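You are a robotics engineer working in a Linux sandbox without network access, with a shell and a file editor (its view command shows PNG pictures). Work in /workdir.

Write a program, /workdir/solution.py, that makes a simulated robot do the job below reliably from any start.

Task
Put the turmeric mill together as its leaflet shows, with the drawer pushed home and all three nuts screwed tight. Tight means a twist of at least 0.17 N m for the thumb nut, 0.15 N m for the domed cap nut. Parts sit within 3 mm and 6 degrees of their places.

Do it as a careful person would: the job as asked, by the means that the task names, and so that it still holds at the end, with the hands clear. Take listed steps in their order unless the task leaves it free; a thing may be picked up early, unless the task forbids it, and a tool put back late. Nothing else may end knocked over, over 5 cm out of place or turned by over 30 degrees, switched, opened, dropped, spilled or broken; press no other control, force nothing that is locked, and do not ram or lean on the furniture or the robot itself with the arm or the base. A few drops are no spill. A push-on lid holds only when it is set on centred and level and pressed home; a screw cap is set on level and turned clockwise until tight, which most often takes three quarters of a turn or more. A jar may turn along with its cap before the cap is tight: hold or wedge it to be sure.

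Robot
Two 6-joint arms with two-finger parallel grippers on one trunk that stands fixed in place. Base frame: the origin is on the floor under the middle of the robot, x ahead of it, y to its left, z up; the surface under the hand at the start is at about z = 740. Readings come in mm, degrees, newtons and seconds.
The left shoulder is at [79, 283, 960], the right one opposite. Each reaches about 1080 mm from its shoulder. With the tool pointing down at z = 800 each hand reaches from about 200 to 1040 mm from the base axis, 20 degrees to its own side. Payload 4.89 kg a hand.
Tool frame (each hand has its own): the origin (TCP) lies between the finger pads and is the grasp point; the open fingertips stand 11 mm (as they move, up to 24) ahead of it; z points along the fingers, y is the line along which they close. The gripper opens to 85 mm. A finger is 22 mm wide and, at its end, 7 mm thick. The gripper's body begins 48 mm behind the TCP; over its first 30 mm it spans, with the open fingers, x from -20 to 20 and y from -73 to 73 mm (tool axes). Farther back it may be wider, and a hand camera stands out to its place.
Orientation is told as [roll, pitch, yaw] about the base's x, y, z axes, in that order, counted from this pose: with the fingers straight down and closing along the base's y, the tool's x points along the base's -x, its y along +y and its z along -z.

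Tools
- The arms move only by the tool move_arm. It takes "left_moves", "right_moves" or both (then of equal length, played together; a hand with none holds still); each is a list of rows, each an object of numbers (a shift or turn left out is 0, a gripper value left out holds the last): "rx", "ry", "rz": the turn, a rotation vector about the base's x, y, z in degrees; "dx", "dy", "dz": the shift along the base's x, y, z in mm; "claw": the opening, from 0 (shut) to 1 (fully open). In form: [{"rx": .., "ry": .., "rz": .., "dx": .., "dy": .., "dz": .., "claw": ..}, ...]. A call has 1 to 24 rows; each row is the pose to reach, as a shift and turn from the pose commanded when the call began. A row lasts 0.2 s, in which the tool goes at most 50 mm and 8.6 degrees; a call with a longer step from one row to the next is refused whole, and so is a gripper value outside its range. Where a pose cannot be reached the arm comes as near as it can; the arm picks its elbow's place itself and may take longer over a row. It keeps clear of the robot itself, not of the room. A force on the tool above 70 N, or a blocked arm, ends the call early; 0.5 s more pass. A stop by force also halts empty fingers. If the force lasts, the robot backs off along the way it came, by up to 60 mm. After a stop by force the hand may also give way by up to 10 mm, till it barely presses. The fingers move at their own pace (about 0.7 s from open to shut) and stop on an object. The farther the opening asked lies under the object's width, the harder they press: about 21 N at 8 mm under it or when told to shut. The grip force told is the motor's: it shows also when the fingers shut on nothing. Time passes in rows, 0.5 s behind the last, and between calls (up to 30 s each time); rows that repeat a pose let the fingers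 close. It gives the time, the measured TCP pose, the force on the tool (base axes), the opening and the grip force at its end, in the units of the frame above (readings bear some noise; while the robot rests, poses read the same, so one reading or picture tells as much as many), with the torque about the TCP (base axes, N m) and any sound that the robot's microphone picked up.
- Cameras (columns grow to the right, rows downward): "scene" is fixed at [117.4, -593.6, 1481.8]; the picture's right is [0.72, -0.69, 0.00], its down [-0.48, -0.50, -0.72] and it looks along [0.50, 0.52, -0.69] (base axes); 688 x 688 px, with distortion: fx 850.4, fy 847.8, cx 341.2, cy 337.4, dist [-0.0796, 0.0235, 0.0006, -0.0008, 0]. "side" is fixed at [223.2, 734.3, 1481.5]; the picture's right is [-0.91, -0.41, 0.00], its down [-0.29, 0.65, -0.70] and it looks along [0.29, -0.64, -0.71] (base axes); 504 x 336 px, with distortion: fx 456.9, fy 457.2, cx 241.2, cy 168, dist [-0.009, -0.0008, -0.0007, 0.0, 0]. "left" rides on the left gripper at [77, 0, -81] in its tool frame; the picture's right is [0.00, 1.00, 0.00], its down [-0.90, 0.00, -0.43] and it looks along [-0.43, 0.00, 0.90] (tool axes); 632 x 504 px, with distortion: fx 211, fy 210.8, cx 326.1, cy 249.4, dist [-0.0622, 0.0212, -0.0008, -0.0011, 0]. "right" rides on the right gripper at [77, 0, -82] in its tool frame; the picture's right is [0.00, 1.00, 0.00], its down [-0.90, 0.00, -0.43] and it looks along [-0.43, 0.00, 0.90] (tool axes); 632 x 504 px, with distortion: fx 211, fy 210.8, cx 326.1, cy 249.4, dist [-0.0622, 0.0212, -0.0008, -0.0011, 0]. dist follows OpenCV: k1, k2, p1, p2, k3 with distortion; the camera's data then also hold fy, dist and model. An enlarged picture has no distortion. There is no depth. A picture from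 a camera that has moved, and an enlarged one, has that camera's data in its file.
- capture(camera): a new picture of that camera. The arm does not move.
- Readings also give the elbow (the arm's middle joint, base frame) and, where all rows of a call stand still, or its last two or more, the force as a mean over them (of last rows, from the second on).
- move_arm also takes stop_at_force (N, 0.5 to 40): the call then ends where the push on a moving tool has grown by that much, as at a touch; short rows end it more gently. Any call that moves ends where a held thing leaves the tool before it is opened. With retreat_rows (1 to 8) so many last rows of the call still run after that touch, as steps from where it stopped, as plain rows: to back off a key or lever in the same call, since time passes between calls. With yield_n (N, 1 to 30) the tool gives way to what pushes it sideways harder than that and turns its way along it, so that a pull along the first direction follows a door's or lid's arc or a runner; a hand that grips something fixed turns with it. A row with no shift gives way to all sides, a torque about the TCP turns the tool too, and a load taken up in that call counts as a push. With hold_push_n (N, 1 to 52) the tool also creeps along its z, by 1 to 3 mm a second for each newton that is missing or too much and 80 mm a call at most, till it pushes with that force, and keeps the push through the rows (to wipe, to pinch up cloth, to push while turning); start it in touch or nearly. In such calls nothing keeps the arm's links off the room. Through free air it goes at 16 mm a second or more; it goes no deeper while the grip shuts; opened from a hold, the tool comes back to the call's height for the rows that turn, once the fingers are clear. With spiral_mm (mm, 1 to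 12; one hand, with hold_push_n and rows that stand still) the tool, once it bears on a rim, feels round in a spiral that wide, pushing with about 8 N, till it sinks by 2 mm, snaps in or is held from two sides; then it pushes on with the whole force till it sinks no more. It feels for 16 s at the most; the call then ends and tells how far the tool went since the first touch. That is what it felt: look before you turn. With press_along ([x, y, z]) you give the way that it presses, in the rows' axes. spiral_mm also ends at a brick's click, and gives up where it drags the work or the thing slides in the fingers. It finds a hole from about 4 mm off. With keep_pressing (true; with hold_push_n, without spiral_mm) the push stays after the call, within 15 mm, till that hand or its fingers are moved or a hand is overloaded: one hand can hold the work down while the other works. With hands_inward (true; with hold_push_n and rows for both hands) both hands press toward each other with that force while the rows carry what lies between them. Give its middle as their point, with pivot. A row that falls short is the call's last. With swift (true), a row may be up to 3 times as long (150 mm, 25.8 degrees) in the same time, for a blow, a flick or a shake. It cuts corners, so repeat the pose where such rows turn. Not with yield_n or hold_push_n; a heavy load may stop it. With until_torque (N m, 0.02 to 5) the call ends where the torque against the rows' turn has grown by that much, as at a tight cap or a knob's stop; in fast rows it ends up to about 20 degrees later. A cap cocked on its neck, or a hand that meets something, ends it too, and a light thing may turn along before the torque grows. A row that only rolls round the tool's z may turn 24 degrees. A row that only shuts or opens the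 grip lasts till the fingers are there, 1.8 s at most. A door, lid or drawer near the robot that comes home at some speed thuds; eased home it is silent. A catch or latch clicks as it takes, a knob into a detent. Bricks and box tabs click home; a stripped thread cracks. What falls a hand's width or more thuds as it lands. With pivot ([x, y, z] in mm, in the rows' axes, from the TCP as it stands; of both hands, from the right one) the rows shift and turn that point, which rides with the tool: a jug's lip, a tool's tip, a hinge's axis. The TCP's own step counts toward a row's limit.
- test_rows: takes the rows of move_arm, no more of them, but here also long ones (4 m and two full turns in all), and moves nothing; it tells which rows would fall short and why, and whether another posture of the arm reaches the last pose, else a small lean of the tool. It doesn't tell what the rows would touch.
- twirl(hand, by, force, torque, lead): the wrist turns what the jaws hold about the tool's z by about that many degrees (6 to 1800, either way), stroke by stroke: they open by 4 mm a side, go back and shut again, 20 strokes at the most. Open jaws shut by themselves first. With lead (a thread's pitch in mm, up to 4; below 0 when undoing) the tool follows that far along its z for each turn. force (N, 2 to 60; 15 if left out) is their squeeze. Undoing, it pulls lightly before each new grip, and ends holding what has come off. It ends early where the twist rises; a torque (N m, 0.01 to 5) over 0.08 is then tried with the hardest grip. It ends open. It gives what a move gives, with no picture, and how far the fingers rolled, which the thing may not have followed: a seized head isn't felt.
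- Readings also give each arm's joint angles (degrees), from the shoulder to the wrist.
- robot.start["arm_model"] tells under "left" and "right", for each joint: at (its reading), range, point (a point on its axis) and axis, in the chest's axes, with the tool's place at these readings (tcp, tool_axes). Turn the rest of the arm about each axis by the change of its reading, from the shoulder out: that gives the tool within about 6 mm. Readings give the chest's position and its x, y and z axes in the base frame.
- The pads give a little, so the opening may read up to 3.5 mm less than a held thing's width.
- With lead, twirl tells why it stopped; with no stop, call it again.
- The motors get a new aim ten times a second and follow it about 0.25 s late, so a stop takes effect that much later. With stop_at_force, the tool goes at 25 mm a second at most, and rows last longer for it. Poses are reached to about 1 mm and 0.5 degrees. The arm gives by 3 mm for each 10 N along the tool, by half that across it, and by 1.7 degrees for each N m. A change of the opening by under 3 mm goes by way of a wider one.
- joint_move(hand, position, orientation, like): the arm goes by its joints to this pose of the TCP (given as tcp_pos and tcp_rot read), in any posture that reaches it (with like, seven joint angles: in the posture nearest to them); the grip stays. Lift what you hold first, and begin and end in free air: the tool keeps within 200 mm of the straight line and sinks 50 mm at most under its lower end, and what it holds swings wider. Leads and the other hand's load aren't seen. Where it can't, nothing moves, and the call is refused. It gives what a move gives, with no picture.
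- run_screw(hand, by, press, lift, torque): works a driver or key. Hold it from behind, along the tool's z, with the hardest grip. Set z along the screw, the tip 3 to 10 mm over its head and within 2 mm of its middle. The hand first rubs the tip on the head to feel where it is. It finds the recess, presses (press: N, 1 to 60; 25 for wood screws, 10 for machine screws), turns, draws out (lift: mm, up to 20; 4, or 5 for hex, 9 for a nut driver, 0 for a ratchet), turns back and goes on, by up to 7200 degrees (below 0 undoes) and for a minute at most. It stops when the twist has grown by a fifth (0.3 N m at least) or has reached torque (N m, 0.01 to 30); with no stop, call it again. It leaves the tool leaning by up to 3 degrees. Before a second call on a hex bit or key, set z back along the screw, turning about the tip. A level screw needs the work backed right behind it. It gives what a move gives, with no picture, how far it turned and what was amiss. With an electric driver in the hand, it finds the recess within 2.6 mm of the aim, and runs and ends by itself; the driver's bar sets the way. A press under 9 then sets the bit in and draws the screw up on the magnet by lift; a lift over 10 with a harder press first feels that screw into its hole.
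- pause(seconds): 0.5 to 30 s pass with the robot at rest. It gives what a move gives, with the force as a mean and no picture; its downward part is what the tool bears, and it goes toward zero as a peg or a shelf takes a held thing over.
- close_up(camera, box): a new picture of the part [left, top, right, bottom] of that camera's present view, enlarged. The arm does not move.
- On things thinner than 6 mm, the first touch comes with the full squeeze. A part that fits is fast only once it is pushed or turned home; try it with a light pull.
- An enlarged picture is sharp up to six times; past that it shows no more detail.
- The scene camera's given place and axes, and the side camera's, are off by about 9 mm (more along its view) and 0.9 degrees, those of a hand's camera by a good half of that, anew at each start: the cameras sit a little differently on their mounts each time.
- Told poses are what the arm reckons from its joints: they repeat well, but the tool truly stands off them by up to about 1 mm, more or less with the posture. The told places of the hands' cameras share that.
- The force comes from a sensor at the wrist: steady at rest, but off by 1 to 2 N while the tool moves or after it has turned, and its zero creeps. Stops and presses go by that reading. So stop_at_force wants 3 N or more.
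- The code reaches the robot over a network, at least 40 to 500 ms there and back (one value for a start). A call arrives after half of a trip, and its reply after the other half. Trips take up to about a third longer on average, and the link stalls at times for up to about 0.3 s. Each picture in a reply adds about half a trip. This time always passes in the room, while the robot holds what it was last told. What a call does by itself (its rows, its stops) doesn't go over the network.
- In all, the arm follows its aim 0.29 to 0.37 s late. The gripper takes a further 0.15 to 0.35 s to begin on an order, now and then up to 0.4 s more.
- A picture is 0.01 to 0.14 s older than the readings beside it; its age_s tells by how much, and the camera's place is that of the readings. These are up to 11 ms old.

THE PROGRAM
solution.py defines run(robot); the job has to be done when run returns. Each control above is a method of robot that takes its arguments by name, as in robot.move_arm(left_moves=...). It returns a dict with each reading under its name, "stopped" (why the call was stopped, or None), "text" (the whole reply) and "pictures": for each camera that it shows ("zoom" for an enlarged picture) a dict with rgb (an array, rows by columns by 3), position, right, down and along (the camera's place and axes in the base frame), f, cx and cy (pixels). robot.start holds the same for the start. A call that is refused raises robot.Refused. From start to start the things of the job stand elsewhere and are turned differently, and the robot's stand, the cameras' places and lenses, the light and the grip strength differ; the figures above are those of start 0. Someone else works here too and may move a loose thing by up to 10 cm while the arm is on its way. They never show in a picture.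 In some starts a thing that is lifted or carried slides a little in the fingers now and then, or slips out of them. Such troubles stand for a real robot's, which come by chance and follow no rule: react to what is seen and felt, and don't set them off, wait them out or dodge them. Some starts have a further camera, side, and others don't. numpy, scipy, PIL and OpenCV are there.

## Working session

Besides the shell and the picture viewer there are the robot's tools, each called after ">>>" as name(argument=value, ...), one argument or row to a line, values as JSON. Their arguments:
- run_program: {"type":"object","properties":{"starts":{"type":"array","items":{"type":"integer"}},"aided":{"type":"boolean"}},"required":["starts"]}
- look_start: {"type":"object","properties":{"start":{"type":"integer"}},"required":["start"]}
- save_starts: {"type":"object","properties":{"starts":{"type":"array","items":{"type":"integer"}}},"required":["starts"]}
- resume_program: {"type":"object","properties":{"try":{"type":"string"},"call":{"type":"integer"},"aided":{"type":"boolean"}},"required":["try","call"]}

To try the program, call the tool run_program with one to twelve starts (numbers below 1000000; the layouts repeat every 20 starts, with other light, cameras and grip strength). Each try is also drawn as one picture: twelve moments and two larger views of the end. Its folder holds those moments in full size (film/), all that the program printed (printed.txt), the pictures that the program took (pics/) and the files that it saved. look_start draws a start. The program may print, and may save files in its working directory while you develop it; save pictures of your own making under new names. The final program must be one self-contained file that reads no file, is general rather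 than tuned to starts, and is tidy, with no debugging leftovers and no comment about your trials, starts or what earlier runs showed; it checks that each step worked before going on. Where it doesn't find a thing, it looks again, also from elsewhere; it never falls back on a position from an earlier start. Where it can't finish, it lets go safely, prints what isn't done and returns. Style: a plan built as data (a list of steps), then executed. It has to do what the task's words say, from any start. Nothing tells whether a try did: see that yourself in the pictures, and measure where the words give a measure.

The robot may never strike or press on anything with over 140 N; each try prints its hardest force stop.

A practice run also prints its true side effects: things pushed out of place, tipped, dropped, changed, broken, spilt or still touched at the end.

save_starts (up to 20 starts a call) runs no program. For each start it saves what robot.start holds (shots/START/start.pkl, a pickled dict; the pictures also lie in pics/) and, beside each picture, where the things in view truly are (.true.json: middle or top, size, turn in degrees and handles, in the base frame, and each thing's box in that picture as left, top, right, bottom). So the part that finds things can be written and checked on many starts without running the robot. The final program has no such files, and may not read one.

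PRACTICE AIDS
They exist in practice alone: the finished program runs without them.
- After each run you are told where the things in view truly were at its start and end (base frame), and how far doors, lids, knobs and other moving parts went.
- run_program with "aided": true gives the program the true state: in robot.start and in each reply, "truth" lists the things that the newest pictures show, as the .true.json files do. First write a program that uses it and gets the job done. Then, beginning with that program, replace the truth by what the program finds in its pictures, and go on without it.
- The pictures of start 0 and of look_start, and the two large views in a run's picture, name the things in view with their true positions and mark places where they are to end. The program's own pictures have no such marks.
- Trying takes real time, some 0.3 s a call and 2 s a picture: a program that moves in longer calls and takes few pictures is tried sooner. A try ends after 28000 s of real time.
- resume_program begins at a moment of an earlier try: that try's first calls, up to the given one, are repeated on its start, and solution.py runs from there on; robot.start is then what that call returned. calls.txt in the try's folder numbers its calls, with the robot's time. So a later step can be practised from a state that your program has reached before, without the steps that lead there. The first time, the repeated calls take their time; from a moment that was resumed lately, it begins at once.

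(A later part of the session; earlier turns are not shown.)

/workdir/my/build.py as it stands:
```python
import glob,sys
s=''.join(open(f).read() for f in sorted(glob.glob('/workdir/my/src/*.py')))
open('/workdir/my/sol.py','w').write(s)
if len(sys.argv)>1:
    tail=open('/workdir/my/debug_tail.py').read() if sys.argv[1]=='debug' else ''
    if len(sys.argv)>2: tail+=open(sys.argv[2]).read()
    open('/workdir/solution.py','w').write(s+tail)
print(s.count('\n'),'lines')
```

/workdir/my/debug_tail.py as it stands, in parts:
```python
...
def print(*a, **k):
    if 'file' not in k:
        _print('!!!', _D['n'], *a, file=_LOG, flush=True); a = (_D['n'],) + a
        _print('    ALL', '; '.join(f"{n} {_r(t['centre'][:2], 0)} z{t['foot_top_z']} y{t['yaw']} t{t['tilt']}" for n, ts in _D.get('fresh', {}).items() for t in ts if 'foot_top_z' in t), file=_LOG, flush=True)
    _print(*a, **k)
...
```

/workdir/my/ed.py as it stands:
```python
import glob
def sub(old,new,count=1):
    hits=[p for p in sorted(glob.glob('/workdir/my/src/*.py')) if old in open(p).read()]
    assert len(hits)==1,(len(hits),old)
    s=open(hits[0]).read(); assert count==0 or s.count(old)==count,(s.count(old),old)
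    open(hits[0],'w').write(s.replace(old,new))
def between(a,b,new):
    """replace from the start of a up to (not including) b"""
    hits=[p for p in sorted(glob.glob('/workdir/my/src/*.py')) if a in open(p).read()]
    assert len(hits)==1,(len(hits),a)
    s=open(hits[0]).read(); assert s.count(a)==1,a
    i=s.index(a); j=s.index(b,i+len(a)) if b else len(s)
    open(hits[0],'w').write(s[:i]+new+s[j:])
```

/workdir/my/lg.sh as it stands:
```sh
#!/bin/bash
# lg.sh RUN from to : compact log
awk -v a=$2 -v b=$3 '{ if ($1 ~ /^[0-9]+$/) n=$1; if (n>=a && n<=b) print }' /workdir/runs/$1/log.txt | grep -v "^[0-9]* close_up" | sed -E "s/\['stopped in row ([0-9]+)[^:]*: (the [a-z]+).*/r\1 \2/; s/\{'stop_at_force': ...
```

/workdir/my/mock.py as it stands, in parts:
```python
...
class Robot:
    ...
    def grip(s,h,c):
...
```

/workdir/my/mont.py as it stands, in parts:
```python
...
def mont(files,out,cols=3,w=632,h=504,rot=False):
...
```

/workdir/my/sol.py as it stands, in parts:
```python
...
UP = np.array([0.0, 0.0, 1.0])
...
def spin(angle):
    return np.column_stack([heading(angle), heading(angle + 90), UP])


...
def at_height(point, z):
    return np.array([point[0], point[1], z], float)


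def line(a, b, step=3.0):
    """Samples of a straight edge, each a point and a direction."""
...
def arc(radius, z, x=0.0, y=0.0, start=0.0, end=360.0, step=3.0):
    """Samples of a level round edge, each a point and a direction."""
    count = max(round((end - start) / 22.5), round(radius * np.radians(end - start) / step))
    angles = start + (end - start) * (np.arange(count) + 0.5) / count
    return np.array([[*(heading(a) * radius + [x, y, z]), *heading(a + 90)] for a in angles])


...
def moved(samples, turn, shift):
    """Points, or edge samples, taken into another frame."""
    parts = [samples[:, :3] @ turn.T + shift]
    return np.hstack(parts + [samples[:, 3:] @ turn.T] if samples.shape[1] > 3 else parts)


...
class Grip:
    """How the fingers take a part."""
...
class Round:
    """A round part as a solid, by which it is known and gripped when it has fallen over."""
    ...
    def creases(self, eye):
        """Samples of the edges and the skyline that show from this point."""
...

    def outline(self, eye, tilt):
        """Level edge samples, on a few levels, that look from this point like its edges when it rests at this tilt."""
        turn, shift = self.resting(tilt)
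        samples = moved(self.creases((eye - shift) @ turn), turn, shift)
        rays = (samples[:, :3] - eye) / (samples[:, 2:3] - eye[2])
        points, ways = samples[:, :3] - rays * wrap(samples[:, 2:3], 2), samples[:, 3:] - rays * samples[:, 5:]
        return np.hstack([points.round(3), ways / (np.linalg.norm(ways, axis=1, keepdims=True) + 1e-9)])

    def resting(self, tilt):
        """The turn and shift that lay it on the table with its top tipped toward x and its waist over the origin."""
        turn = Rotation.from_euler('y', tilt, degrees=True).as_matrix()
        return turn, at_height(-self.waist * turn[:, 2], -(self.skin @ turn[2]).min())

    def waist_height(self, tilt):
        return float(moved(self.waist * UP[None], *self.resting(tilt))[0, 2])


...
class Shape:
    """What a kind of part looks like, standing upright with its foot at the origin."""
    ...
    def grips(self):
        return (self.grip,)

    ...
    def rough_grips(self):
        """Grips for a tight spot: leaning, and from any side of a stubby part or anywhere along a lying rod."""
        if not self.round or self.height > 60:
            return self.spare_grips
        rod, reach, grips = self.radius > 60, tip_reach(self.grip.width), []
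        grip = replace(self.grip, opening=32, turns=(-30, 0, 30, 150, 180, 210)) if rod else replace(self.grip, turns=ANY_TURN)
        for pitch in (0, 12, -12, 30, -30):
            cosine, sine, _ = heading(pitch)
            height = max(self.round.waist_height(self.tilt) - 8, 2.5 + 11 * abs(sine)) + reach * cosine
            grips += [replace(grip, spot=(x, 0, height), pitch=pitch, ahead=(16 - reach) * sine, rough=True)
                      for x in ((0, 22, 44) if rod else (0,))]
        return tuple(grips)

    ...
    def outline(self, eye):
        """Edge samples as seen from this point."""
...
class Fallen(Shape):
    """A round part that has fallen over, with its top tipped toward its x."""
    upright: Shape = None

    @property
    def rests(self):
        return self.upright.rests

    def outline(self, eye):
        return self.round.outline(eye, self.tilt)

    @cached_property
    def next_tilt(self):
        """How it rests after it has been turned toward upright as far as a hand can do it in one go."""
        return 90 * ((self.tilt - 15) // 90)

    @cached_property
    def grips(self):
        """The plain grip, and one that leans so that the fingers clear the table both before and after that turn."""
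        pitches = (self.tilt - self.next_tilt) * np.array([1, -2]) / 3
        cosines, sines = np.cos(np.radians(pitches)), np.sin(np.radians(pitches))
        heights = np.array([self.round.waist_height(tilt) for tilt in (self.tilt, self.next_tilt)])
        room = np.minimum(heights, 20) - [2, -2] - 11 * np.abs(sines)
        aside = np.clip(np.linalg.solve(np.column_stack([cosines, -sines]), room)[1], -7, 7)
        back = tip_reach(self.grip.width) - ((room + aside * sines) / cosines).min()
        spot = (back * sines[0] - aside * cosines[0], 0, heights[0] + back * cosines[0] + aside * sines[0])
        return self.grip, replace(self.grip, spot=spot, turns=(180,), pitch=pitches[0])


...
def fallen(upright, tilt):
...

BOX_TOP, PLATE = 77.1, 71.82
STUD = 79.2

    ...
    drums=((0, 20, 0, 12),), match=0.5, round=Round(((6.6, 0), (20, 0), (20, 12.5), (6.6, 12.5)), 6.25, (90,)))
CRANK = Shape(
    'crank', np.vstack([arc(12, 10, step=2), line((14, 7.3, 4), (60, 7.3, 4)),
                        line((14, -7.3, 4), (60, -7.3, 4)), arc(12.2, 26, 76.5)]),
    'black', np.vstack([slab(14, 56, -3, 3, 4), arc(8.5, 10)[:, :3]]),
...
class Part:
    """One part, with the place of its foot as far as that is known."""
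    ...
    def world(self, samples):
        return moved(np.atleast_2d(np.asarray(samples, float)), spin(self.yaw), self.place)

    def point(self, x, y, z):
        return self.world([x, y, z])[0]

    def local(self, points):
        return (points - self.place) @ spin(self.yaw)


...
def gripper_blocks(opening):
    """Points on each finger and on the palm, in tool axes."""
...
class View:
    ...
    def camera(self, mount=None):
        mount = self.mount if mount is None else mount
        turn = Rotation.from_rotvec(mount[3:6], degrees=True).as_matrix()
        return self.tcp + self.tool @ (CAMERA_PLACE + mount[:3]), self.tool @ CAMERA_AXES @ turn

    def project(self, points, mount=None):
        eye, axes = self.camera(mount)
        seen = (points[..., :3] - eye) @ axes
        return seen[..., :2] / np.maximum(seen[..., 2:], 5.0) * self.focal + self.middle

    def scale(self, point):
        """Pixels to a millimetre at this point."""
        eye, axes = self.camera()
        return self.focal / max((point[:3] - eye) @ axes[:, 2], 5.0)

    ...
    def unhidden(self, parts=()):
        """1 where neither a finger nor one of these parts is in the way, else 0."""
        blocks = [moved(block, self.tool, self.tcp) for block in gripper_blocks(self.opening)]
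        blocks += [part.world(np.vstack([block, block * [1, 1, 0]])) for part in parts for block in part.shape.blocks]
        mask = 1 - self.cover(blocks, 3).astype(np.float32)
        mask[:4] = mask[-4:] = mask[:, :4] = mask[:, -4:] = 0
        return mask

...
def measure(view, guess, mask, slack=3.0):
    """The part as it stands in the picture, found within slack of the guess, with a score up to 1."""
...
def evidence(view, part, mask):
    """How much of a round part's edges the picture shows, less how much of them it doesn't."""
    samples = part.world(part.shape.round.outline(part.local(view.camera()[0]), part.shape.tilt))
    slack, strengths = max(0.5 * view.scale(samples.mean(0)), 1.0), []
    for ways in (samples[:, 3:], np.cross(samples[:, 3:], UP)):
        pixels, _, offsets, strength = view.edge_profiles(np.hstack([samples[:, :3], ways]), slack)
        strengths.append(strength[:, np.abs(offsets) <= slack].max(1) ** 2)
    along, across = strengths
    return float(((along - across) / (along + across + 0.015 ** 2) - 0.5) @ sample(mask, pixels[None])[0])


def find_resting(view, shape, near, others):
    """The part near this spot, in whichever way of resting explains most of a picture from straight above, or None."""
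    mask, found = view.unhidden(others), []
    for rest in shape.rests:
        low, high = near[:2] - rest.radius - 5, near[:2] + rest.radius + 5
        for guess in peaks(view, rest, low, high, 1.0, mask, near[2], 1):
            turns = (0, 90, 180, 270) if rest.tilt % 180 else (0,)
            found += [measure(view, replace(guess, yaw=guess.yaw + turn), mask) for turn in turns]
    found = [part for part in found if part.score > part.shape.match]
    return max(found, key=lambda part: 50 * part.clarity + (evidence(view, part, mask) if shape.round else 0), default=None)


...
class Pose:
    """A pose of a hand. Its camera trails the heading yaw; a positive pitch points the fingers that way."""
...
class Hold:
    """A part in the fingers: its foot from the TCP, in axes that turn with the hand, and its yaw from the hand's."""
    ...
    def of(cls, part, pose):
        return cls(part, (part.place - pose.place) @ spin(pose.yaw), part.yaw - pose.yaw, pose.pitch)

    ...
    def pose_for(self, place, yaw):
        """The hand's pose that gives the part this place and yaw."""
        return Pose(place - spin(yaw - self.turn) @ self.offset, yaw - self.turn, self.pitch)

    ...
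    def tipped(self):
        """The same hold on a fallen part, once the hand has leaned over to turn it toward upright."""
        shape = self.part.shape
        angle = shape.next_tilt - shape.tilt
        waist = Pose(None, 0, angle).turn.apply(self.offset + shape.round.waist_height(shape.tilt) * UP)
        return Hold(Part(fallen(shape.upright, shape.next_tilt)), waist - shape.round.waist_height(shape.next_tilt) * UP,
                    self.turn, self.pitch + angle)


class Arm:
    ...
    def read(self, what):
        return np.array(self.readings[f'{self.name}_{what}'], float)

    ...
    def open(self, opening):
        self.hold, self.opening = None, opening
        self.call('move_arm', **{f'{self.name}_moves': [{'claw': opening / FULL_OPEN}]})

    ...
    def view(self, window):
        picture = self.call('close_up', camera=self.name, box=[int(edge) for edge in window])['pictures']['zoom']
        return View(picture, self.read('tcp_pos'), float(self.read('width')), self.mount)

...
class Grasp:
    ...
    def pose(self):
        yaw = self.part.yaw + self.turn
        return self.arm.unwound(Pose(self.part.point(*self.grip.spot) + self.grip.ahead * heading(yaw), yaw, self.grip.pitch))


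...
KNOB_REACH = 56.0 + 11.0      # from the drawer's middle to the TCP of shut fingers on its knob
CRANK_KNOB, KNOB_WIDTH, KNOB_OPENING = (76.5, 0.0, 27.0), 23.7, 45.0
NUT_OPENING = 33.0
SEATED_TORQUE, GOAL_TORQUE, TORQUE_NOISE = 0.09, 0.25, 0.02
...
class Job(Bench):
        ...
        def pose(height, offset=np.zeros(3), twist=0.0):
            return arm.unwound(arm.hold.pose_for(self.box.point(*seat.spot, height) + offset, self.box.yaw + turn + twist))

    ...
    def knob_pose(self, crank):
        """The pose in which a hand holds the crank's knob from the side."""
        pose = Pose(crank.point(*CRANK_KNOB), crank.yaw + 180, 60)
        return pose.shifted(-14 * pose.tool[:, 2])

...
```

```bash
cd /workdir/runs; ls 019_start22 | grep -v state_; grep -E "^!!!|ALL" 019_start22/log.txt | cut -c1-60 | head -5; bash ../my/lg.sh 019_start22 300 372 210 | grep -v close_up | cut -c1-230 | head -110
```

```text
calls.txt
film
film.png
log.txt
pics
printed.txt
solution.py
views.pkl
!!! 31 Could not slide the drawer in: the cap nut has slippe
    ALL mill box [649.0, -73.0] z[740.0, 834.0] y-92.0 t0; m
!!! 49 Could not slide the drawer in: the drawer caught on t
    ALL mill box [649.0, -73.0] z[740.0, 834.0] y-92.0 t0; m
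!!! 308 Could not put the crank on: the crank has slipped ou
300 624.0 l move<sits<leave 3 [649.3,-73.5,969.6] [0.0,-0.2,-2.5] F [1.2,0.4,-1.3] T [-0.07,0.17,-0.02] w 56.7 0.0 
 measure collar [649.3,-73.5,888.2] yaw -2.3 score 0.89 ERR [0.3,-0.5,-0.8] yaw 0.0 tilt 0 moved [0.3,-0.1,0.0] -0.0
### put the crank on @call 301 clock 624.0 cpu 28
302 629.0 l move<travel<park 19 [449.7,470.1,1039.8] [-0.1,0.1,0.1] F [1.3,-0.1,-0.4] T [0.0,0.2,0.0] w 56.4 0.0 
303 633.6 r move<travel<pick 19 [833.3,-199.9,841.5] [-0.3,0.0,-115.3] F [-4.5,-4.0,-1.0] T [0.63,-0.64,0.05] w 32.9 0.1 
 measure crank [845.1,-179.0,740.1] yaw 247.5 score 0.73 ERR [-1.0,0.5,0.1] yaw 0.5 tilt 0 moved [1.7,-0.2,0.0] 2.8
305 635.1 r move<pick<fetch 2 [835.9,-201.0,841.2] [0.3,0.0,-112.7] F [-4.4,-3.8,-1.4] T [0.61,-0.62,0.05] w 32.9 0.1 
306 639.0 r move<pick<fetch 15 sf5 [836.3,-201.4,766.7] [0.2,0.0,-112.7] F [-0.1,-0.1,0.1] T [0.01,-0.01,0.01] w 32.9 0.1 
307 640.6 r shut<pick<fetch 1 [836.2,-201.3,766.7] [-0.2,0.1,-112.7] F [0.1,-0.4,0.6] T [0.07,0.0,0.01] w 13.9 39.9 
308 643.4 r move<travel<insert 24 [811.6,-181.0,967.0] [-0.1,0.2,-85.5] F [0.6,-0.3,-1.0] T [0.01,0.07,-0.02] w 0.0 31.9 STOP ['heard: thud','stopped in row 12 (right hand): the held thing left the tool; the co
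 held ERR [-34.0,-26.7,200.4] yaw 48.5 tilt 0
!!! 308 Could not put the crank on: the crank has slipped out of the fingers.
 ALL mill box [649.0,-73.0] z[740.0,834.0] y-92.0 t0; mill drawer [617.0,-72.0] z[752.0,795.0] y-92.0 t0; ring burr [650.0,-73.0] z[800.0,830.0] y118.0 t0; burr shaft [650.0,-73.0] z[800.0,926.0] y-90.0 t0; mil
309 645.0 r open<recover 1 [811.5,-181.3,967.4] [-0.1,0.2,-86.4] F [0.9,0.5,0.0] T [-0.09,0.15,0.0] w 23.9 0.0 
310 646.2 r move<recover 2 [811.4,-181.2,980.1] [-0.1,0.2,-86.4] F [1.0,0.2,-0.5] T [-0.04,0.14,-0.01] w 23.9 0.1 
311 649.4 r move<travel<more_views 12 [880.8,-192.0,1040.5] [0.2,0.0,-0.9] F [2.2,1.7,0.0] T [-0.29,0.32,-0.03] w 85.2 0.0 
 find_part crank -> crank [844.0,-130.5,740.1] yaw 225.9 score 0.96 ERR [0.3,-0.2,0.1] yaw -0.1 tilt 0
313 654.9 r move<travel<inspect 19 [789.8,-185.4,860.6] [0.2,-0.1,-135.3] F [0.2,-0.2,-0.2] T [0.02,0.04,0.02] w 85.2 0.0 
 find_resting view 314 crank -> tilt 0.0 crank [843.6,-130.5,740.1] yaw 225.8 score 0.84 ERR [-0.1,-0.2,0.1] yaw -0.2 tilt 0
315 661.9 r move<travel<pick 24 [826.8,-147.5,841.8] [0.0,0.0,45.4] F [3.1,2.3,0.1] T [-0.38,0.44,-0.02] w 31.9 0.1 
316 662.9 r move<travel<pick 1 [826.8,-147.6,841.9] [-0.1,0.0,45.4] F [3.3,2.1,0.3] T [-0.35,0.47,-0.02] w 31.9 0.1 
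 measure crank [843.6,-130.2,740.1] yaw 226.0 score 0.91 ERR [-0.2,0.1,0.1] yaw -0.0 tilt 0 moved [-0.1,0.3,0.0] 0.1
318 664.5 r move<pick<make_room 2 [826.8,-147.5,841.9] [0.0,0.0,45.9] F [3.0,2.2,0.7] T [-0.37,0.43,-0.02] w 31.9 0.0 
319 668.5 r move<pick<make_room 16 sf5 [826.8,-147.9,765.9] [0.0,0.0,45.9] F [-0.1,-0.2,0.5] T [0.02,-0.01,0.0] w 31.9 0.1 
320 670.1 r shut<pick<make_room 1 [826.8,-147.9,765.7] [0.0,0.0,45.9] F [0.0,0.1,0.3] T [-0.03,0.01,0.01] w 13.9 40.2 
321 673.9 r move<travel<set_down 15 [807.7,-150.9,790.5] [0.0,-0.1,135.8] F [1.8,1.8,-0.5] T [-0.27,0.28,-0.02] w 13.9 39.9 
 held ERR [-0.1,0.3,0.7] yaw -0.2 tilt 0
322 677.5 r move<set_down<make_room 14 sf4 [807.6,-150.1,765.7] [0.0,0.0,135.8] F [-0.4,0.1,0.7] T [-0.01,-0.1,0.02] w 13.9 39.4 STOP r14 the force
 held ERR [-0.2,0.1,-0.1] yaw -0.2 tilt 0
323 678.9 r open<let_go<set_down 1 [807.6,-150.1,765.7] [0.0,0.0,135.8] F [-0.3,0.2,0.4] T [-0.03,-0.05,0.02] w 31.9 0.0 
324 680.3 r move<set_down<make_room 3 [807.8,-150.2,841.0] [0.0,0.0,135.8] F [-0.5,-0.6,0.0] T [0.08,-0.09,0.0] w 31.9 0.2 
325 686.0 r move<travel<pick 24 [807.4,-150.0,841.2] [-0.2,-0.1,-44.0] F [-3.5,-3.3,-0.5] T [0.53,-0.49,0.03] w 31.9 0.1 
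326 687.0 r move<travel<pick 1 [807.4,-150.0,841.3] [-0.2,-0.1,-43.9] F [-3.2,-3.2,-0.7] T [0.5,-0.45,0.04] w 31.9 0.0 
 measure crank [790.3,-133.3,740.1] yaw 315.8 score 0.73 ERR [-0.0,-0.1,0.1] yaw -0.2 tilt 0 moved [0.2,-0.1,0.0] -0.2
328 688.5 r move<pick<fetch 2 [807.4,-150.0,841.3] [-0.2,-0.1,-43.9] F [-3.6,-3.4,-0.5] T [0.54,-0.5,0.03] w 31.9 0.1 
329 692.3 r move<pick<fetch 15 sf5 [807.2,-150.1,766.7] [0.3,0.0,-44.4] F [-0.6,0.2,0.4] T [-0.03,-0.08,0.0] w 31.9 0.1 
330 693.9 r shut<pick<fetch 1 [807.2,-150.1,766.6] [0.3,0.0,-44.4] F [-0.3,0.0,0.3] T [0.0,-0.07,0.01] w 13.9 39.7 
331 696.2 r move<travel<insert 24 [802.7,-147.7,966.6] [0.2,0.1,-40.9] F [-0.7,0.3,-0.4] T [-0.06,-0.11,0.01] w 0.0 32.6 STOP r9 the held
 held ERR [46.9,-1.9,200.0] yaw 12.1 tilt 0
!!! 331 Could not put the crank on: the crank has slipped out of the fingers.
 ALL mill box [649.0,-73.0] z[740.0,834.0] y-92.0 t0; mill drawer [617.0,-72.0] z[752.0,795.0] y-92.0 t0; ring burr [650.0,-73.0] z[800.0,830.0] y118.0 t0; burr shaft [650.0,-73.0] z[800.0,926.0] y-90.0 t0; mil
332 697.8 r open<recover 1 [803.0,-147.5,967.2] [0.2,0.1,-41.2] F [-0.3,0.2,0.0] T [-0.04,-0.04,0.0] w 23.9 0.0 
333 699.0 r move<recover 2 [802.9,-147.6,980.6] [0.2,0.1,-41.2] F [-0.3,0.0,-0.3] T [0.0,-0.05,-0.02] w 23.9 0.1 
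334 701.2 r move<travel<more_views 7 [862.4,-148.8,1040.2] [0.1,-0.1,-0.1] F [1.0,1.0,0.2] T [-0.15,0.14,-0.01] w 85.2 0.1 
 find_part crank -> crank [737.9,-130.7,740.1] yaw 307.4 score 0.89 ERR [0.1,-0.4,0.1] yaw 0.4 tilt 0
336 704.3 r move<travel<inspect 6 [815.2,-131.2,860.7] [0.1,-0.1,-0.2] F [1.3,1.1,0.4] T [-0.18,0.17,-0.01] w 85.2 0.1 
 find_resting view 337 crank -> tilt 0.0 crank [737.4,-130.8,740.1] yaw 307.5 score 0.87 ERR [-0.4,-0.5,0.1] yaw 0.5 tilt 0
338 707.0 r move<travel<pick 2 [815.3,-131.4,864.7] [0.1,-0.1,-0.2] F [0.7,1.2,-0.5] T [-0.2,0.09,0.0] w 85.2 0.0 
339 711.9 r move<travel<pick 20 [766.3,-169.0,841.3] [-0.2,0.2,127.4] F [3.2,2.9,1.0] T [-0.48,0.46,-0.02] w 26.4 0.0 
 measure crank [737.4,-131.2,740.1] yaw 307.5 score 0.88 ERR [-0.5,-0.9,0.1] yaw 0.5 tilt 0 moved [-0.0,-0.4,0.0] 0.0
341 713.4 r move<pick<make_room 2 [766.4,-168.9,841.4] [-0.2,0.2,127.4] F [3.4,3.3,1.1] T [-0.53,0.49,-0.03] w 26.4 0.1 
342 717.2 r move<pick<make_room 15 sf5 [766.5,-168.7,766.8] [-0.2,0.2,127.4] F [0.1,-0.3,-0.6] T [0.05,0.01,0.0] w 26.4 0.1 
343 718.8 r shut<pick<make_room 1 [766.5,-168.7,766.7] [0.0,-0.3,127.4] F [0.1,-0.3,-0.1] T [0.05,0.02,-0.01] w 13.9 40.4 
344 721.5 r move<travel<set_down 9 [799.7,-171.0,792.0] [-0.1,-0.3,127.4] F [0.2,-0.2,-0.7] T [0.04,0.03,0.0] w 13.9 39.9 
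 held ERR [0.0,-0.0,-0.7] yaw 0.4 tilt 0
345 725.2 r move<set_down<make_room 15 sf4 [799.4,-171.1,766.7] [0.0,-0.3,127.4] F [0.3,0.2,0.3] T [-0.02,0.0,0.0] w 13.9 39.9 STOP r15 the force
 held ERR [-0.3,-1.1,0.0] yaw 0.4 tilt 0
346 726.6 r open<let_go<set_down 1 [799.4,-171.1,766.6] [0.0,-0.3,127.4] F [0.6,0.1,-0.2] T [0.0,0.08,0.0] w 31.9 0.1 
347 728.1 r move<set_down<make_room 3 [798.9,-170.7,841.4] [-0.1,0.2,127.9] F [-0.1,-0.2,-0.7] T [0.03,-0.02,-0.01] w 31.9 0.1 
348 732.5 r move<travel<more_views 18 [827.3,-133.3,1040.3] [0.1,-0.1,0.1] F [-2.3,-1.4,-1.1] T [0.24,-0.33,0.01] w 85.2 0.0 
 find_part crank -> crank [770.5,-132.6,740.1] yaw 307.4 score 0.97 ERR [-0.3,-0.3,0.1] yaw 0.4 tilt 0
350 735.9 r move<travel<inspect 6 [847.5,-132.8,859.6] [0.1,0.1,0.1] F [-2.2,-2.0,-0.1] T [0.31,-0.31,0.03] w 85.2 0.1 
 find_resting view 351 crank -> tilt 0.0 crank [770.3,-132.9,740.1] yaw 307.3 score 0.92 ERR [-0.5,-0.7,0.1] yaw 0.3 tilt 0
352 739.1 r move<travel<pick 8 [784.9,-152.3,841.3] [0.3,-0.1,-52.8] F [-2.9,-2.5,-1.0] T [0.41,-0.42,0.04] w 31.6 0.1 
 measure crank [770.2,-133.0,740.1] yaw 307.5 score 0.75 ERR [-0.7,-0.7,0.1] yaw 0.5 tilt 0 moved [-0.1,-0.0,0.0] 0.2
354 740.6 r move<pick<fetch 2 [784.9,-152.2,841.1] [0.3,-0.1,-52.8] F [-3.0,-2.6,-0.6] T [0.42,-0.42,0.03] w 31.6 0.1 
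355 744.5 r move<pick<fetch 15 sf5 [784.3,-151.7,766.4] [-0.2,0.2,-52.4] F [-0.8,0.4,0.4] T [-0.05,-0.12,0.0] w 31.6 0.1 
356 745.8 r shut<pick<fetch 1 [784.3,-151.8,766.4] [-0.2,0.1,-52.4] F [-0.6,-0.3,0.8] T [0.02,-0.07,-0.02] w 13.9 39.9 
357 747.9 r move<travel<insert 24 [784.7,-151.8,964.8] [0.1,0.0,-52.2] F [-0.3,-0.3,-0.1] T [0.04,-0.05,0.0] w 0.0 31.9 STOP r8 the held
 held ERR [-13.0,-8.7,203.5] yaw 33.8 tilt 79
!!! 357 Could not put the crank on: the crank has slipped out of the fingers.
 ALL mill box [649.0,-73.0] z[740.0,834.0] y-92.0 t0; mill drawer [617.0,-72.0] z[752.0,795.0] y-92.0 t0; ring burr [650.0,-73.0] z[800.0,830.0] y118.0 t0; burr shaft [650.0,-73.0] z[800.0,926.0] y-90.0 t0; mil
358 749.3 r open<recover 1 [784.9,-151.8,964.7] [0.1,0.0,-52.3] F [-0.3,0.3,-0.1] T [-0.04,-0.05,0.0] w 23.9 0.1 
359 750.5 r move<recover 2 [784.5,-152.0,980.1] [0.1,0.0,-52.3] F [-0.2,0.1,-0.6] T [-0.01,-0.03,-0.02] w 23.9 0.0 
360 753.0 r move<travel<more_views 8 [841.6,-152.5,1039.8] [-0.1,0.0,-0.1] F [0.4,1.1,-0.1] T [-0.17,0.06,-0.01] w 85.2 0.0 
 find_part crank -> crank [772.4,-125.1,740.1] yaw 273.0 score 0.55 ERR [-10.9,-0.5,5.1] yaw -1.0 tilt 79
362 755.7 r move<travel<inspect 6 [848.9,-124.9,860.2] [-0.1,0.0,-0.2] F [0.7,0.8,0.5] T [-0.13,0.09,-0.01] w 85.2 0.0 
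 find_resting view 363 crank -> tilt 0.0 crank [771.0,-125.0,740.1] yaw 273.8 score 0.48 ERR [-12.3,-0.4,5.1] yaw -0.2 tilt 79
364 760.8 r move<travel<pick 15 [774.6,-172.8,840.9] [0.1,-0.1,-86.3] F [-0.6,-0.3,-0.1] T [0.06,-0.09,0.0] w 26.0 0.0 
 measure crank [771.3,-125.7,740.1] yaw 273.6 score 0.30 ERR [-12.0,-1.1,5.1] yaw -0.4 tilt 79 moved [0.4,-0.7,0.0] -0.2
366 762.4 r move<travel<more_views 2 [774.7,-172.5,843.7] [0.1,-0.1,-86.2] F [-0.6,-0.7,-0.8] T [0.12,-0.09,0.01] w 26.0 0.1 
367 765.8 r move<travel<more_views 13 [827.6,-124.8,1039.9] [0.0,-0.2,0.1] F [1.0,0.6,-0.1] T [-0.1,0.14,-0.02] w 85.2 0.0 
 find_part crank -> crank [772.2,-124.5,740.1] yaw 273.7 score 0.55 ERR [-11.1,0.1,5.1] yaw -0.3 tilt 79
369 768.7 r move<travel<inspect 6 [849.0,-124.8,860.2] [0.0,0.0,0.0] F [0.8,0.4,0.5] T [-0.07,0.11,-0.01] w 85.2 0.0 
 find_resting view 370 crank -> tilt None None
371 771.0 r move<travel<inspect 3 [846.9,-186.2,859.7] [0.0,0.0,0.0] F [0.8,1.1,0.7] T [-0.17,0.12,-0.01] w 85.2 0.0 
 find_resting view 372 crank -> tilt 0.0 crank [771.3,-123.3,740.1] yaw 274.1 score 0.46 ERR [-12.0,1.3,5.1] yaw 0.1 tilt 79
```

View /workdir/runs/019_start22/film.png

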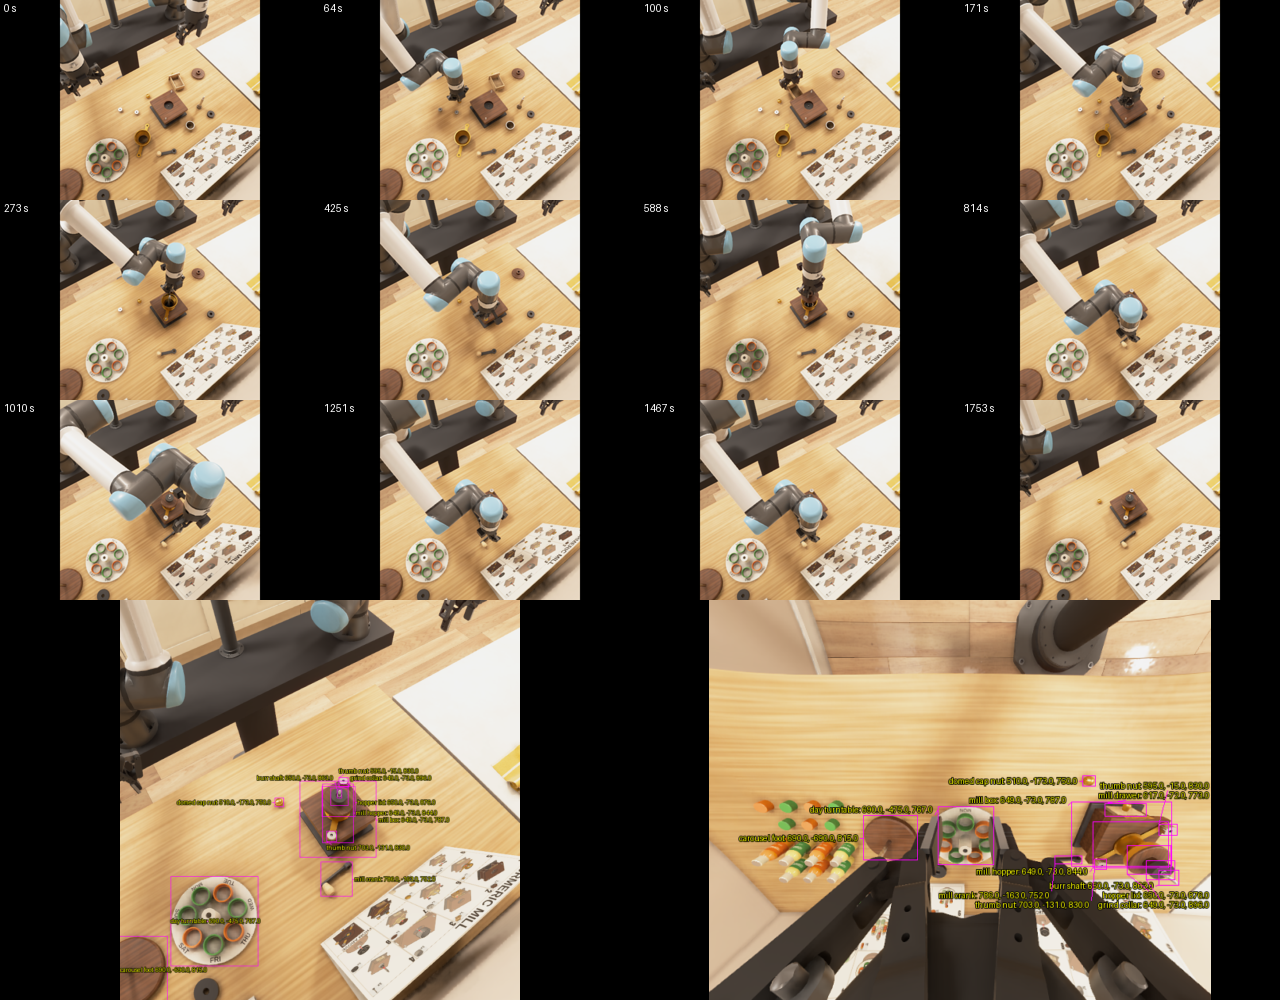

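```bash
cd /workdir/runs; python3 - <<'E'
import glob,re
for f in sorted(glob.glob('01[79]_start*/log.txt')):
    L=open(f).read().split('\n'); step=''; last=None; out=[]; call=''
    for l in L:
        if l.startswith('###'): step=l[4:].split(' @')[0]
        m=re.match(r"(\d+) ([\d.]+) [lr] (\S+) .* w (\S+) (\S+)",l)
        if m:
            call=m[1]; w=float(m[4]); kind=m[3]
            if kind.startswith('shut'): last=None; w0=w
        m=re.match(r' +held ERR (\[.*?\]) yaw (\S+) tilt (\d+)',l)
        if m and 'roll' not in kind:
            e=eval(m[1]); t=int(m[3])
            if abs(e[2])>25 or w<3: 
                out.append(f"OUT@{call} w{w0:.0f} t{t}"); continue
            if (abs(e[2])>2 or t>2 or abs(e[0])>2 or abs(e[1])>2) and (last is None or max(abs(a-b) for a,b in zip(e,last))>2):
                out.append(f"slide@{call} w{w0:.0f} {e} t{t}"); last=e
    print(f.split('/')[0],'; '.join(out)[:520])
E
```

```text
017_start1 
017_start10 OUT@33 w38 t0; OUT@61 w47 t0
017_start11 slide@77 w79 [-0.7, 1.0, 5.1] t3; slide@80 w79 [-2.1, -0.5, 1.0] t0
017_start12 slide@84 w79 [-1.3, 0.4, 2.9] t1; OUT@204 w23 t90
017_start13 slide@282 w28 [-0.3, 1.4, 2.8] t2
017_start17 OUT@51 w48 t0; slide@97 w80 [0.7, 0.9, 2.6] t1; slide@271 w28 [-0.4, -0.4, 2.5] t2
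017_start3 slide@41 w72 [1.2, -0.1, 6.3] t4; slide@43 w72 [-1.2, 0.5, 7.0] t4; OUT@87 w12 t0
017_start4 
017_start5 slide@40 w72 [0.7, 0.5, 6.7] t4; slide@113 w78 [0.0, -0.2, 4.6] t3; OUT@202 w24 t0; OUT@351 w24 t177; slide@367 w24 [-0.6, 0.2, -0.2] t180; slide@409 w24 [-0.1, 0.5, 0.0] t179; slide@450 w23 [-0.3, 0.8, -0.1] t179
017_start7 OUT@286 w14 t0; OUT@299 w14 t0; OUT@328 w24 t153; slide@341 w24 [0.5, 0.7, 4.6] t158; slide@354 w24 [-1.4, -1.6, 3.3] t157; slide@357 w24 [-0.3, 2.9, 3.7] t157; slide@369 w24 [1.1, 1.5, -0.5] t179; slide@402 w24 [0.6, -2.2, -0.6] t180; slide@412 w24 [0.6, 1.6, -0.2] t179; slide@445 w24 [0.6, -2.1, -0.1] t179
017_start8 slide@32 w72 [-0.2, -0.4, 9.5] t6; OUT@77 w12 t0
017_start9 slide@36 w72 [21.8, -5.6, 21.7] t0; slide@51 w72 [0.8, 0.5, 6.2] t4
019_start20 OUT@72 w12 t0; slide@101 w80 [-2.5, -0.1, 4.0] t2; slide@103 w80 [1.6, 2.0, 4.2] t2; slide@105 w80 [2.2, 1.8, 2.0] t1; OUT@131 w23 t0; OUT@144 w23 t49; slide@169 w23 [4.4, -3.4, 5.9] t48; slide@181 w23 [0.2, -4.3, 5.4] t138; slide@193 w23 [-0.1, 4.3, 9.6] t90; OUT@413 w14 t0
019_start22 OUT@31 w23 t0; slide@46 w72 [0.5, 0.4, 3.6] t2; slide@47 w72 [-0.2, -0.2, 7.6] t5; slide@63 w72 [0.3, -0.1, 2.6] t2; OUT@308 w14 t0; OUT@331 w14 t0; OUT@357 w14 t79
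019_start25 OUT@30 w14 t0; OUT@42 w14 t0; slide@56 w72 [1.2, -0.4, 3.7] t2; OUT@86 w12 t95; slide@99 w12 [-6.0, -13.4, 13.9] t95; slide@110 w12 [4.1, 0.6, 13.5] t28; slide@112 w12 [0.2, 0.7, 2.4] t1; slide@342 w14 [0.1, -0.7, 5.4] t4
019_start26 slide@40 w72 [4.2, 0.0, 0.7] t0; slide@51 w72 [4.5, 0.8, 0.6] t0
019_start27 
019_start28 slide@82 w78 [0.9, 0.1, 2.6] t0; slide@305 w24 [0.0, -0.3, 2.1] t0
019_start32 
019_start34 
019_start35 slide@84 w80 [0.8, 0.2, 2.1] t0
019_start36 
019_start38 
019_start39 slide@79 w80 [-1.4, 1.2, 7.5] t2; slide@81 w80 [1.7, -1.6, 6.6] t1; slide@82 w80 [5.2, -0.4, 9.0] t2; slide@83 w80 [5.8, 0.2, 6.1] t0; OUT@115 w23 t90
```

```bash
cd /workdir/my; python3 rd.py -w480 a.jpg 3 019_start22:314,363,370,365,304,361; cat mkresume.py; grep -o "mill crank \[[^;]*" ../runs/019_start22/log.txt | tail -1
```

```text
"""python3 mkresume.py RUN 'step words' [extra.py] -> builds solution.py for resume_program; prints call number"""
import sys,glob,base64,json,os,re
run,words=sys.argv[1:3]
f=[f for f in glob.glob(f'/workdir/runs/{run}/state_*.pkl') if words.replace(' ','_') in f][0]
n,name=re.match(r'state_(\d+)_(.*)\.pkl',os.path.basename(f)).groups()
lens={h:dict(f=211,cx=326.1,cy=249.4) for h in('left','right')}
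st=run.split('start')[1]
for h in lens:
    for d in sorted(glob.glob(f'/workdir/runs/*_start{st}')):
        if os.path.exists(f'{d}/pics/000_{h}.json'):
            j=json.load(open(f'{d}/pics/000_{h}.json')); lens[h]={k:j[k] for k in('f','cx','cy')}; break
s=f"\n_D['resume']=({n},{name.replace('_',' ')!r},{base64.b64encode(open(f,'rb').read()).decode()!r},{lens})\n"
if len(sys.argv)>3: s+=open(sys.argv[3]).read()
open('/workdir/my/x_resume.py','w').write(s); os.system('python3 /workdir/my/build.py debug /workdir/my/x_resume.py'); print('try',run,'call',n)
mill crank [786.0, -163.0] z[735.0, 770.0] y-86.0 t79
```

View /workdir/my/a.jpg

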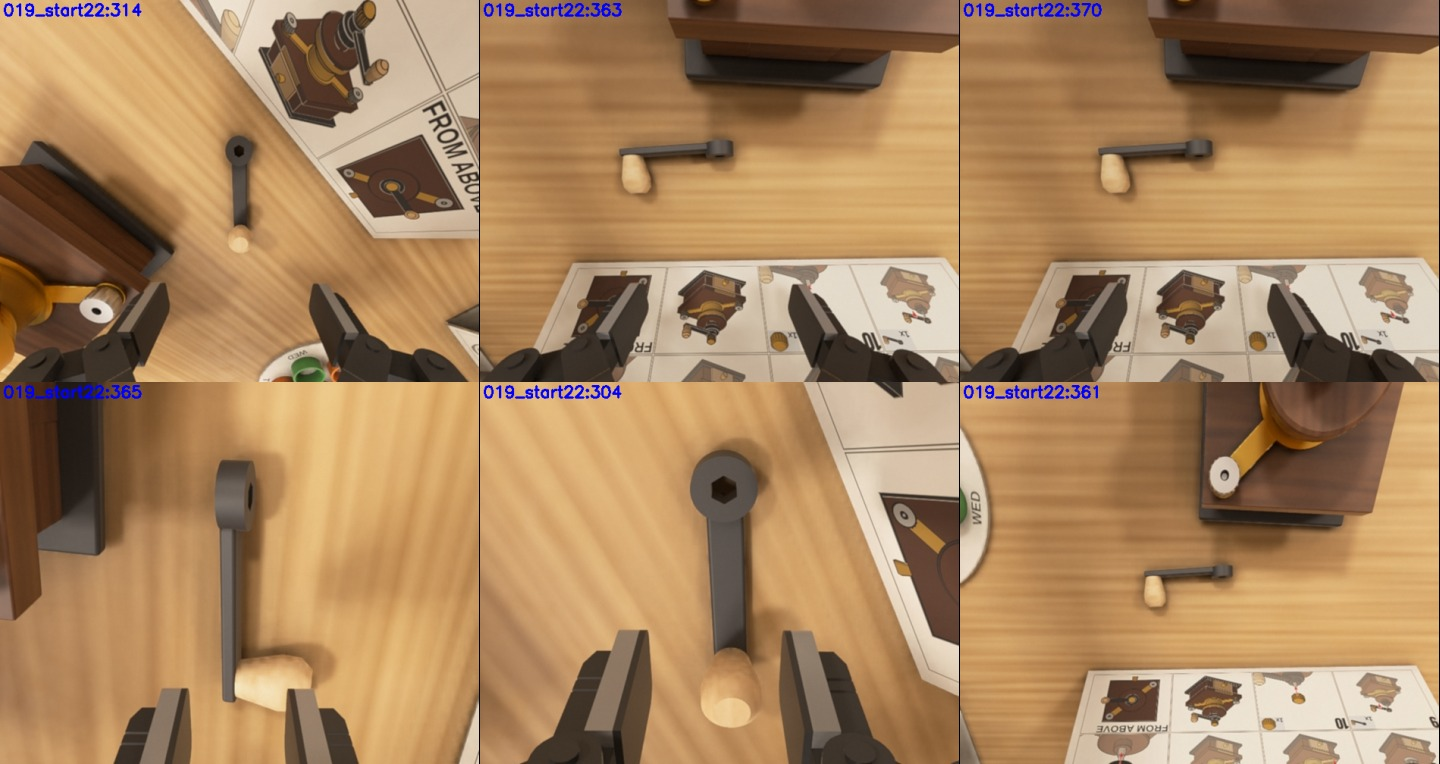

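```bash
cd /workdir/my; python3 - <<'E'
from ed import *
sub('''    def outline(self, eye, tilt):
        """Level edge samples, on a few levels, that look from this point like its edges when it rests at this tilt."""
        turn, shift = self.resting(tilt)
        samples = moved(self.creases((eye - shift) @ turn), turn, shift)
''','''    def outline(self, eye, tilt, *ridges):
        """Level edge samples, on a few levels, that look from this point like its edges when it rests at this tilt."""
        turn, shift = self.resting(tilt)
        samples = moved(np.vstack([self.creases((eye - shift) @ turn), *ridges]), turn, shift)
''')
sub('''    """A round part that has fallen over, with its top tipped toward its x."""
    upright: Shape = None
''','''    """A round part, or one with a round piece to take it by, that has fallen over with its top tipped toward its x."""
    upright: Shape = None
    foot: tuple = (0, 0)   # of the whole part, from the round piece's foot
    lean: float = 0.0      # the way in which it has tipped, in the upright part's frame
    ridges: tuple = ()     # the edges of the other pieces, in the round piece's frame
    floor: float = 0.0     # how far the fingers have to stay above the round piece's foot
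''')
sub("return self.round.outline(eye, self.tilt)","return self.round.outline(eye, self.tilt, *self.ridges)")
sub("room = np.minimum(heights, 20) - [2, -2] - 11 * np.abs(sines)","room = np.minimum(heights - [0, self.floor], 20) - [2, -2] - 11 * np.abs(sines)")
sub('''BOX_TOP, PLATE = 77.1, 71.82
''','''class CrankShape(Shape):
    @cached_property
    def rests(self):
        return self, self.lying(1), self.lying(-1)

    def lying(self, side):
        """The crank on one of its sides, where it rests on the knob's flank and the hub's rim."""
        def from_knob(samples):
            return moved(samples, spin(-90 * side), [0, side * KNOB_X, 0])

        knob = fallen(KNOB, 79)
        ridges = [arc(12, z, start=90 + 90 * side, end=270 + 90 * side, step=1.5) for z in (0, 10)]
        ridges += [line((10, -7.3 * side, z), (82, -7.3 * side, z), 1.5) for z in (0, 5)]
        flank = np.vstack([line((14, -7.3 * side, 2.5), (80, -7.3 * side, 2.5)), ridges[0][::2] + [0, 0, 5, 0, 0, 0]])
        flank, bulk = (moved(from_knob(points[:, :3]), *KNOB.round.resting(79)) for points in (flank, np.vstack(ridges)))
        shape = replace(knob, name=self.name, paint=self.paint, painted=flank.round(), blocks=(*knob.blocks, bulk[::3]),
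                        match=0.45, upright=self, foot=(0, side * KNOB_X), lean=90 * side,
                        ridges=(from_knob(np.vstack(ridges)),), floor=9)
        return replace(shape, edges=shape.outline(200 * UP))


BOX_TOP, PLATE = 77.1, 71.82
KNOB_X = 76.5
''')
sub("CRANK = Shape(\n","""KNOB = Shape(
    'knob', None, 'wood', None, (), Grip((0, 0, 27), 23.7, 45),
    round=Round(((0, 5), (8.4, 5), (12.2, 26), (8, 37), (0, 37)), 25))
CRANK = CrankShape(
""")
sub("arc(12.2, 26, 76.5)]),","arc(12.2, 26, KNOB_X)]),")
sub('''        return Hold(Part(fallen(shape.upright, shape.next_tilt)), waist - shape.round.waist_height(shape.next_tilt) * UP,
                    self.turn, self.pitch + angle)
''','''        foot = waist + spin(self.turn) @ at_height(shape.foot, -shape.round.waist_height(shape.next_tilt))
        return Hold(Part(fallen(shape.upright, shape.next_tilt)), foot, self.turn - shape.lean, self.pitch + angle)
''')
sub('''CRANK_KNOB, KNOB_WIDTH, KNOB_OPENING = (76.5, 0.0, 27.0), 23.7, 45.0
''','')
sub("pose = Pose(crank.point(*CRANK_KNOB), crank.yaw + 180, 60)","pose = Pose(crank.point(KNOB_X, 0, KNOB.grip.spot[2]), crank.yaw + 180, 60)")
sub("KNOB_OPENING","KNOB.grip.opening",0)
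sub("KNOB_WIDTH","KNOB.grip.width",0)
sub('''    """How much of a round part's edges the picture shows, less how much of them it doesn't."""
    samples = part.world(part.shape.round.outline(part.local(view.camera()[0]), part.shape.tilt))
''','''    """How much of the part's edges the picture shows, less how much of them it doesn't."""
    shape, eye = part.shape, part.local(view.camera()[0])
    samples = part.world(shape.round.outline(eye, 0) if shape.round and not shape.tilt else shape.outline(eye))
''')
sub("50 * part.clarity + (evidence(view, part, mask) if shape.round else 0)","50 * part.clarity + evidence(view, part, mask)")
sub("if not self.round or self.height > 60:\n","if not self.round or self.height > 60 or self.spare_grips:\n")
sub('''match=0.45, upright=self, foot''','''match=0.45, spare_grips=(replace(knob.grip, rough=True),), upright=self, foot''')
E
grep -n "waist_height" src/*.py; python3 build.py; cat > t18.py <<'E'
import sys,time; from sol import *; import sol,rd; from mont import mont
L=[]
for run,call in [('019_start22',c) for c in (363,370,372,314,337,351)]:
    v=rd.view(run,call); near=v.guesses[0][1]; t=time.time(); R=[]
    m0=sol.measure
    def m(*a):
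        p=m0(*a); R.append((p.shape.tilt,getattr(p.shape,'lean',0),round(p.yaw),round(float(p.score),2),round(evidence(v,p,a[2]),1))); return p
    sol.measure=m; p=sol.find_resting(v,CRANK,near,[]); sol.measure=m0
    print(call,sorted(R,key=lambda r:-r[3])[:4],p.place.round(1),round(time.time()-t,1))
    if call==363: keep=p
    L.append((v,p))
v=rd.view('019_start22',365); p=measure(v,keep,v.unhidden(),8); print(p.score,p.place,p.yaw); L.append((v,p))
out=[]
for v,p in [L[0],L[-1]]:
    im=cv2.resize(v.rgb[:,:,::-1],None,fx=3,fy=3)
    for x,y in v.project(p.world(p.shape.outline(p.local(v.camera()[0])))): cv2.circle(im,(int(3*x+1),int(3*y+1)),1,(255,0,0),-1)
    for x,y in v.project(p.world(p.shape.painted)): cv2.circle(im,(int(3*x+1),int(3*y+1)),1,(0,255,0),-1)
    c=v.project(p.world(p.shape.solid)).mean(0)*3; h=int(75*3*v.scale(p.place)); out.append(cv2.getRectSubPix(im,(2*h,2*h),tuple(map(float,c))))
mont(out,'a.jpg',2,640,640)
for sh in CRANK.rests[1:]:
    g=sh.grips[1]; part=Part(sh,np.zeros(3),0); pose=Pose(part.point(*g.spot),180,g.pitch); H=Hold.of(part,pose); T=H.tipped()
    q=T.pose_for(np.zeros(3),0); pts=moved(np.vstack(gripper_blocks(24)),q.tool,q.place); over=pts[(abs(pts[:,1])<8)&(pts[:,0]<84)]
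    print(g, 'lowest before',moved(np.vstack(gripper_blocks(24)),pose.tool,pose.place)[:,2].min(),'after',pts[:,2].min(),q)
E
python3 t18.py
```

```text
src/20_shapes.py:67:    def waist_height(self, tilt):
src/20_shapes.py:100:            height = max(self.round.waist_height(self.tilt) - 8, 2.5 + 11 * abs(sine)) + reach * cosine
src/20_shapes.py:181:        heights = np.array([self.round.waist_height(tilt) for tilt in (self.tilt, self.next_tilt)])
src/20_shapes.py:194:    skin, waist = moved(body.skin, *body.resting(tilt)), body.waist_height(tilt)
src/40_arm.py:72:        waist = Pose(None, 0, angle).turn.apply(self.offset + shape.round.waist_height(shape.tilt) * UP)
src/40_arm.py:73:        foot = waist + spin(self.turn) @ at_height(shape.foot, -shape.round.waist_height(shape.next_tilt))
1928 linesTraceback (most recent call last):
  File "/workdir/my/t18.py", line 4, in <module>
    v=rd.view(run,call); near=v.guesses[0][1]; t=time.time(); R=[]
                              ~~~~~~~~~^^^
IndexError: list index out of range
```

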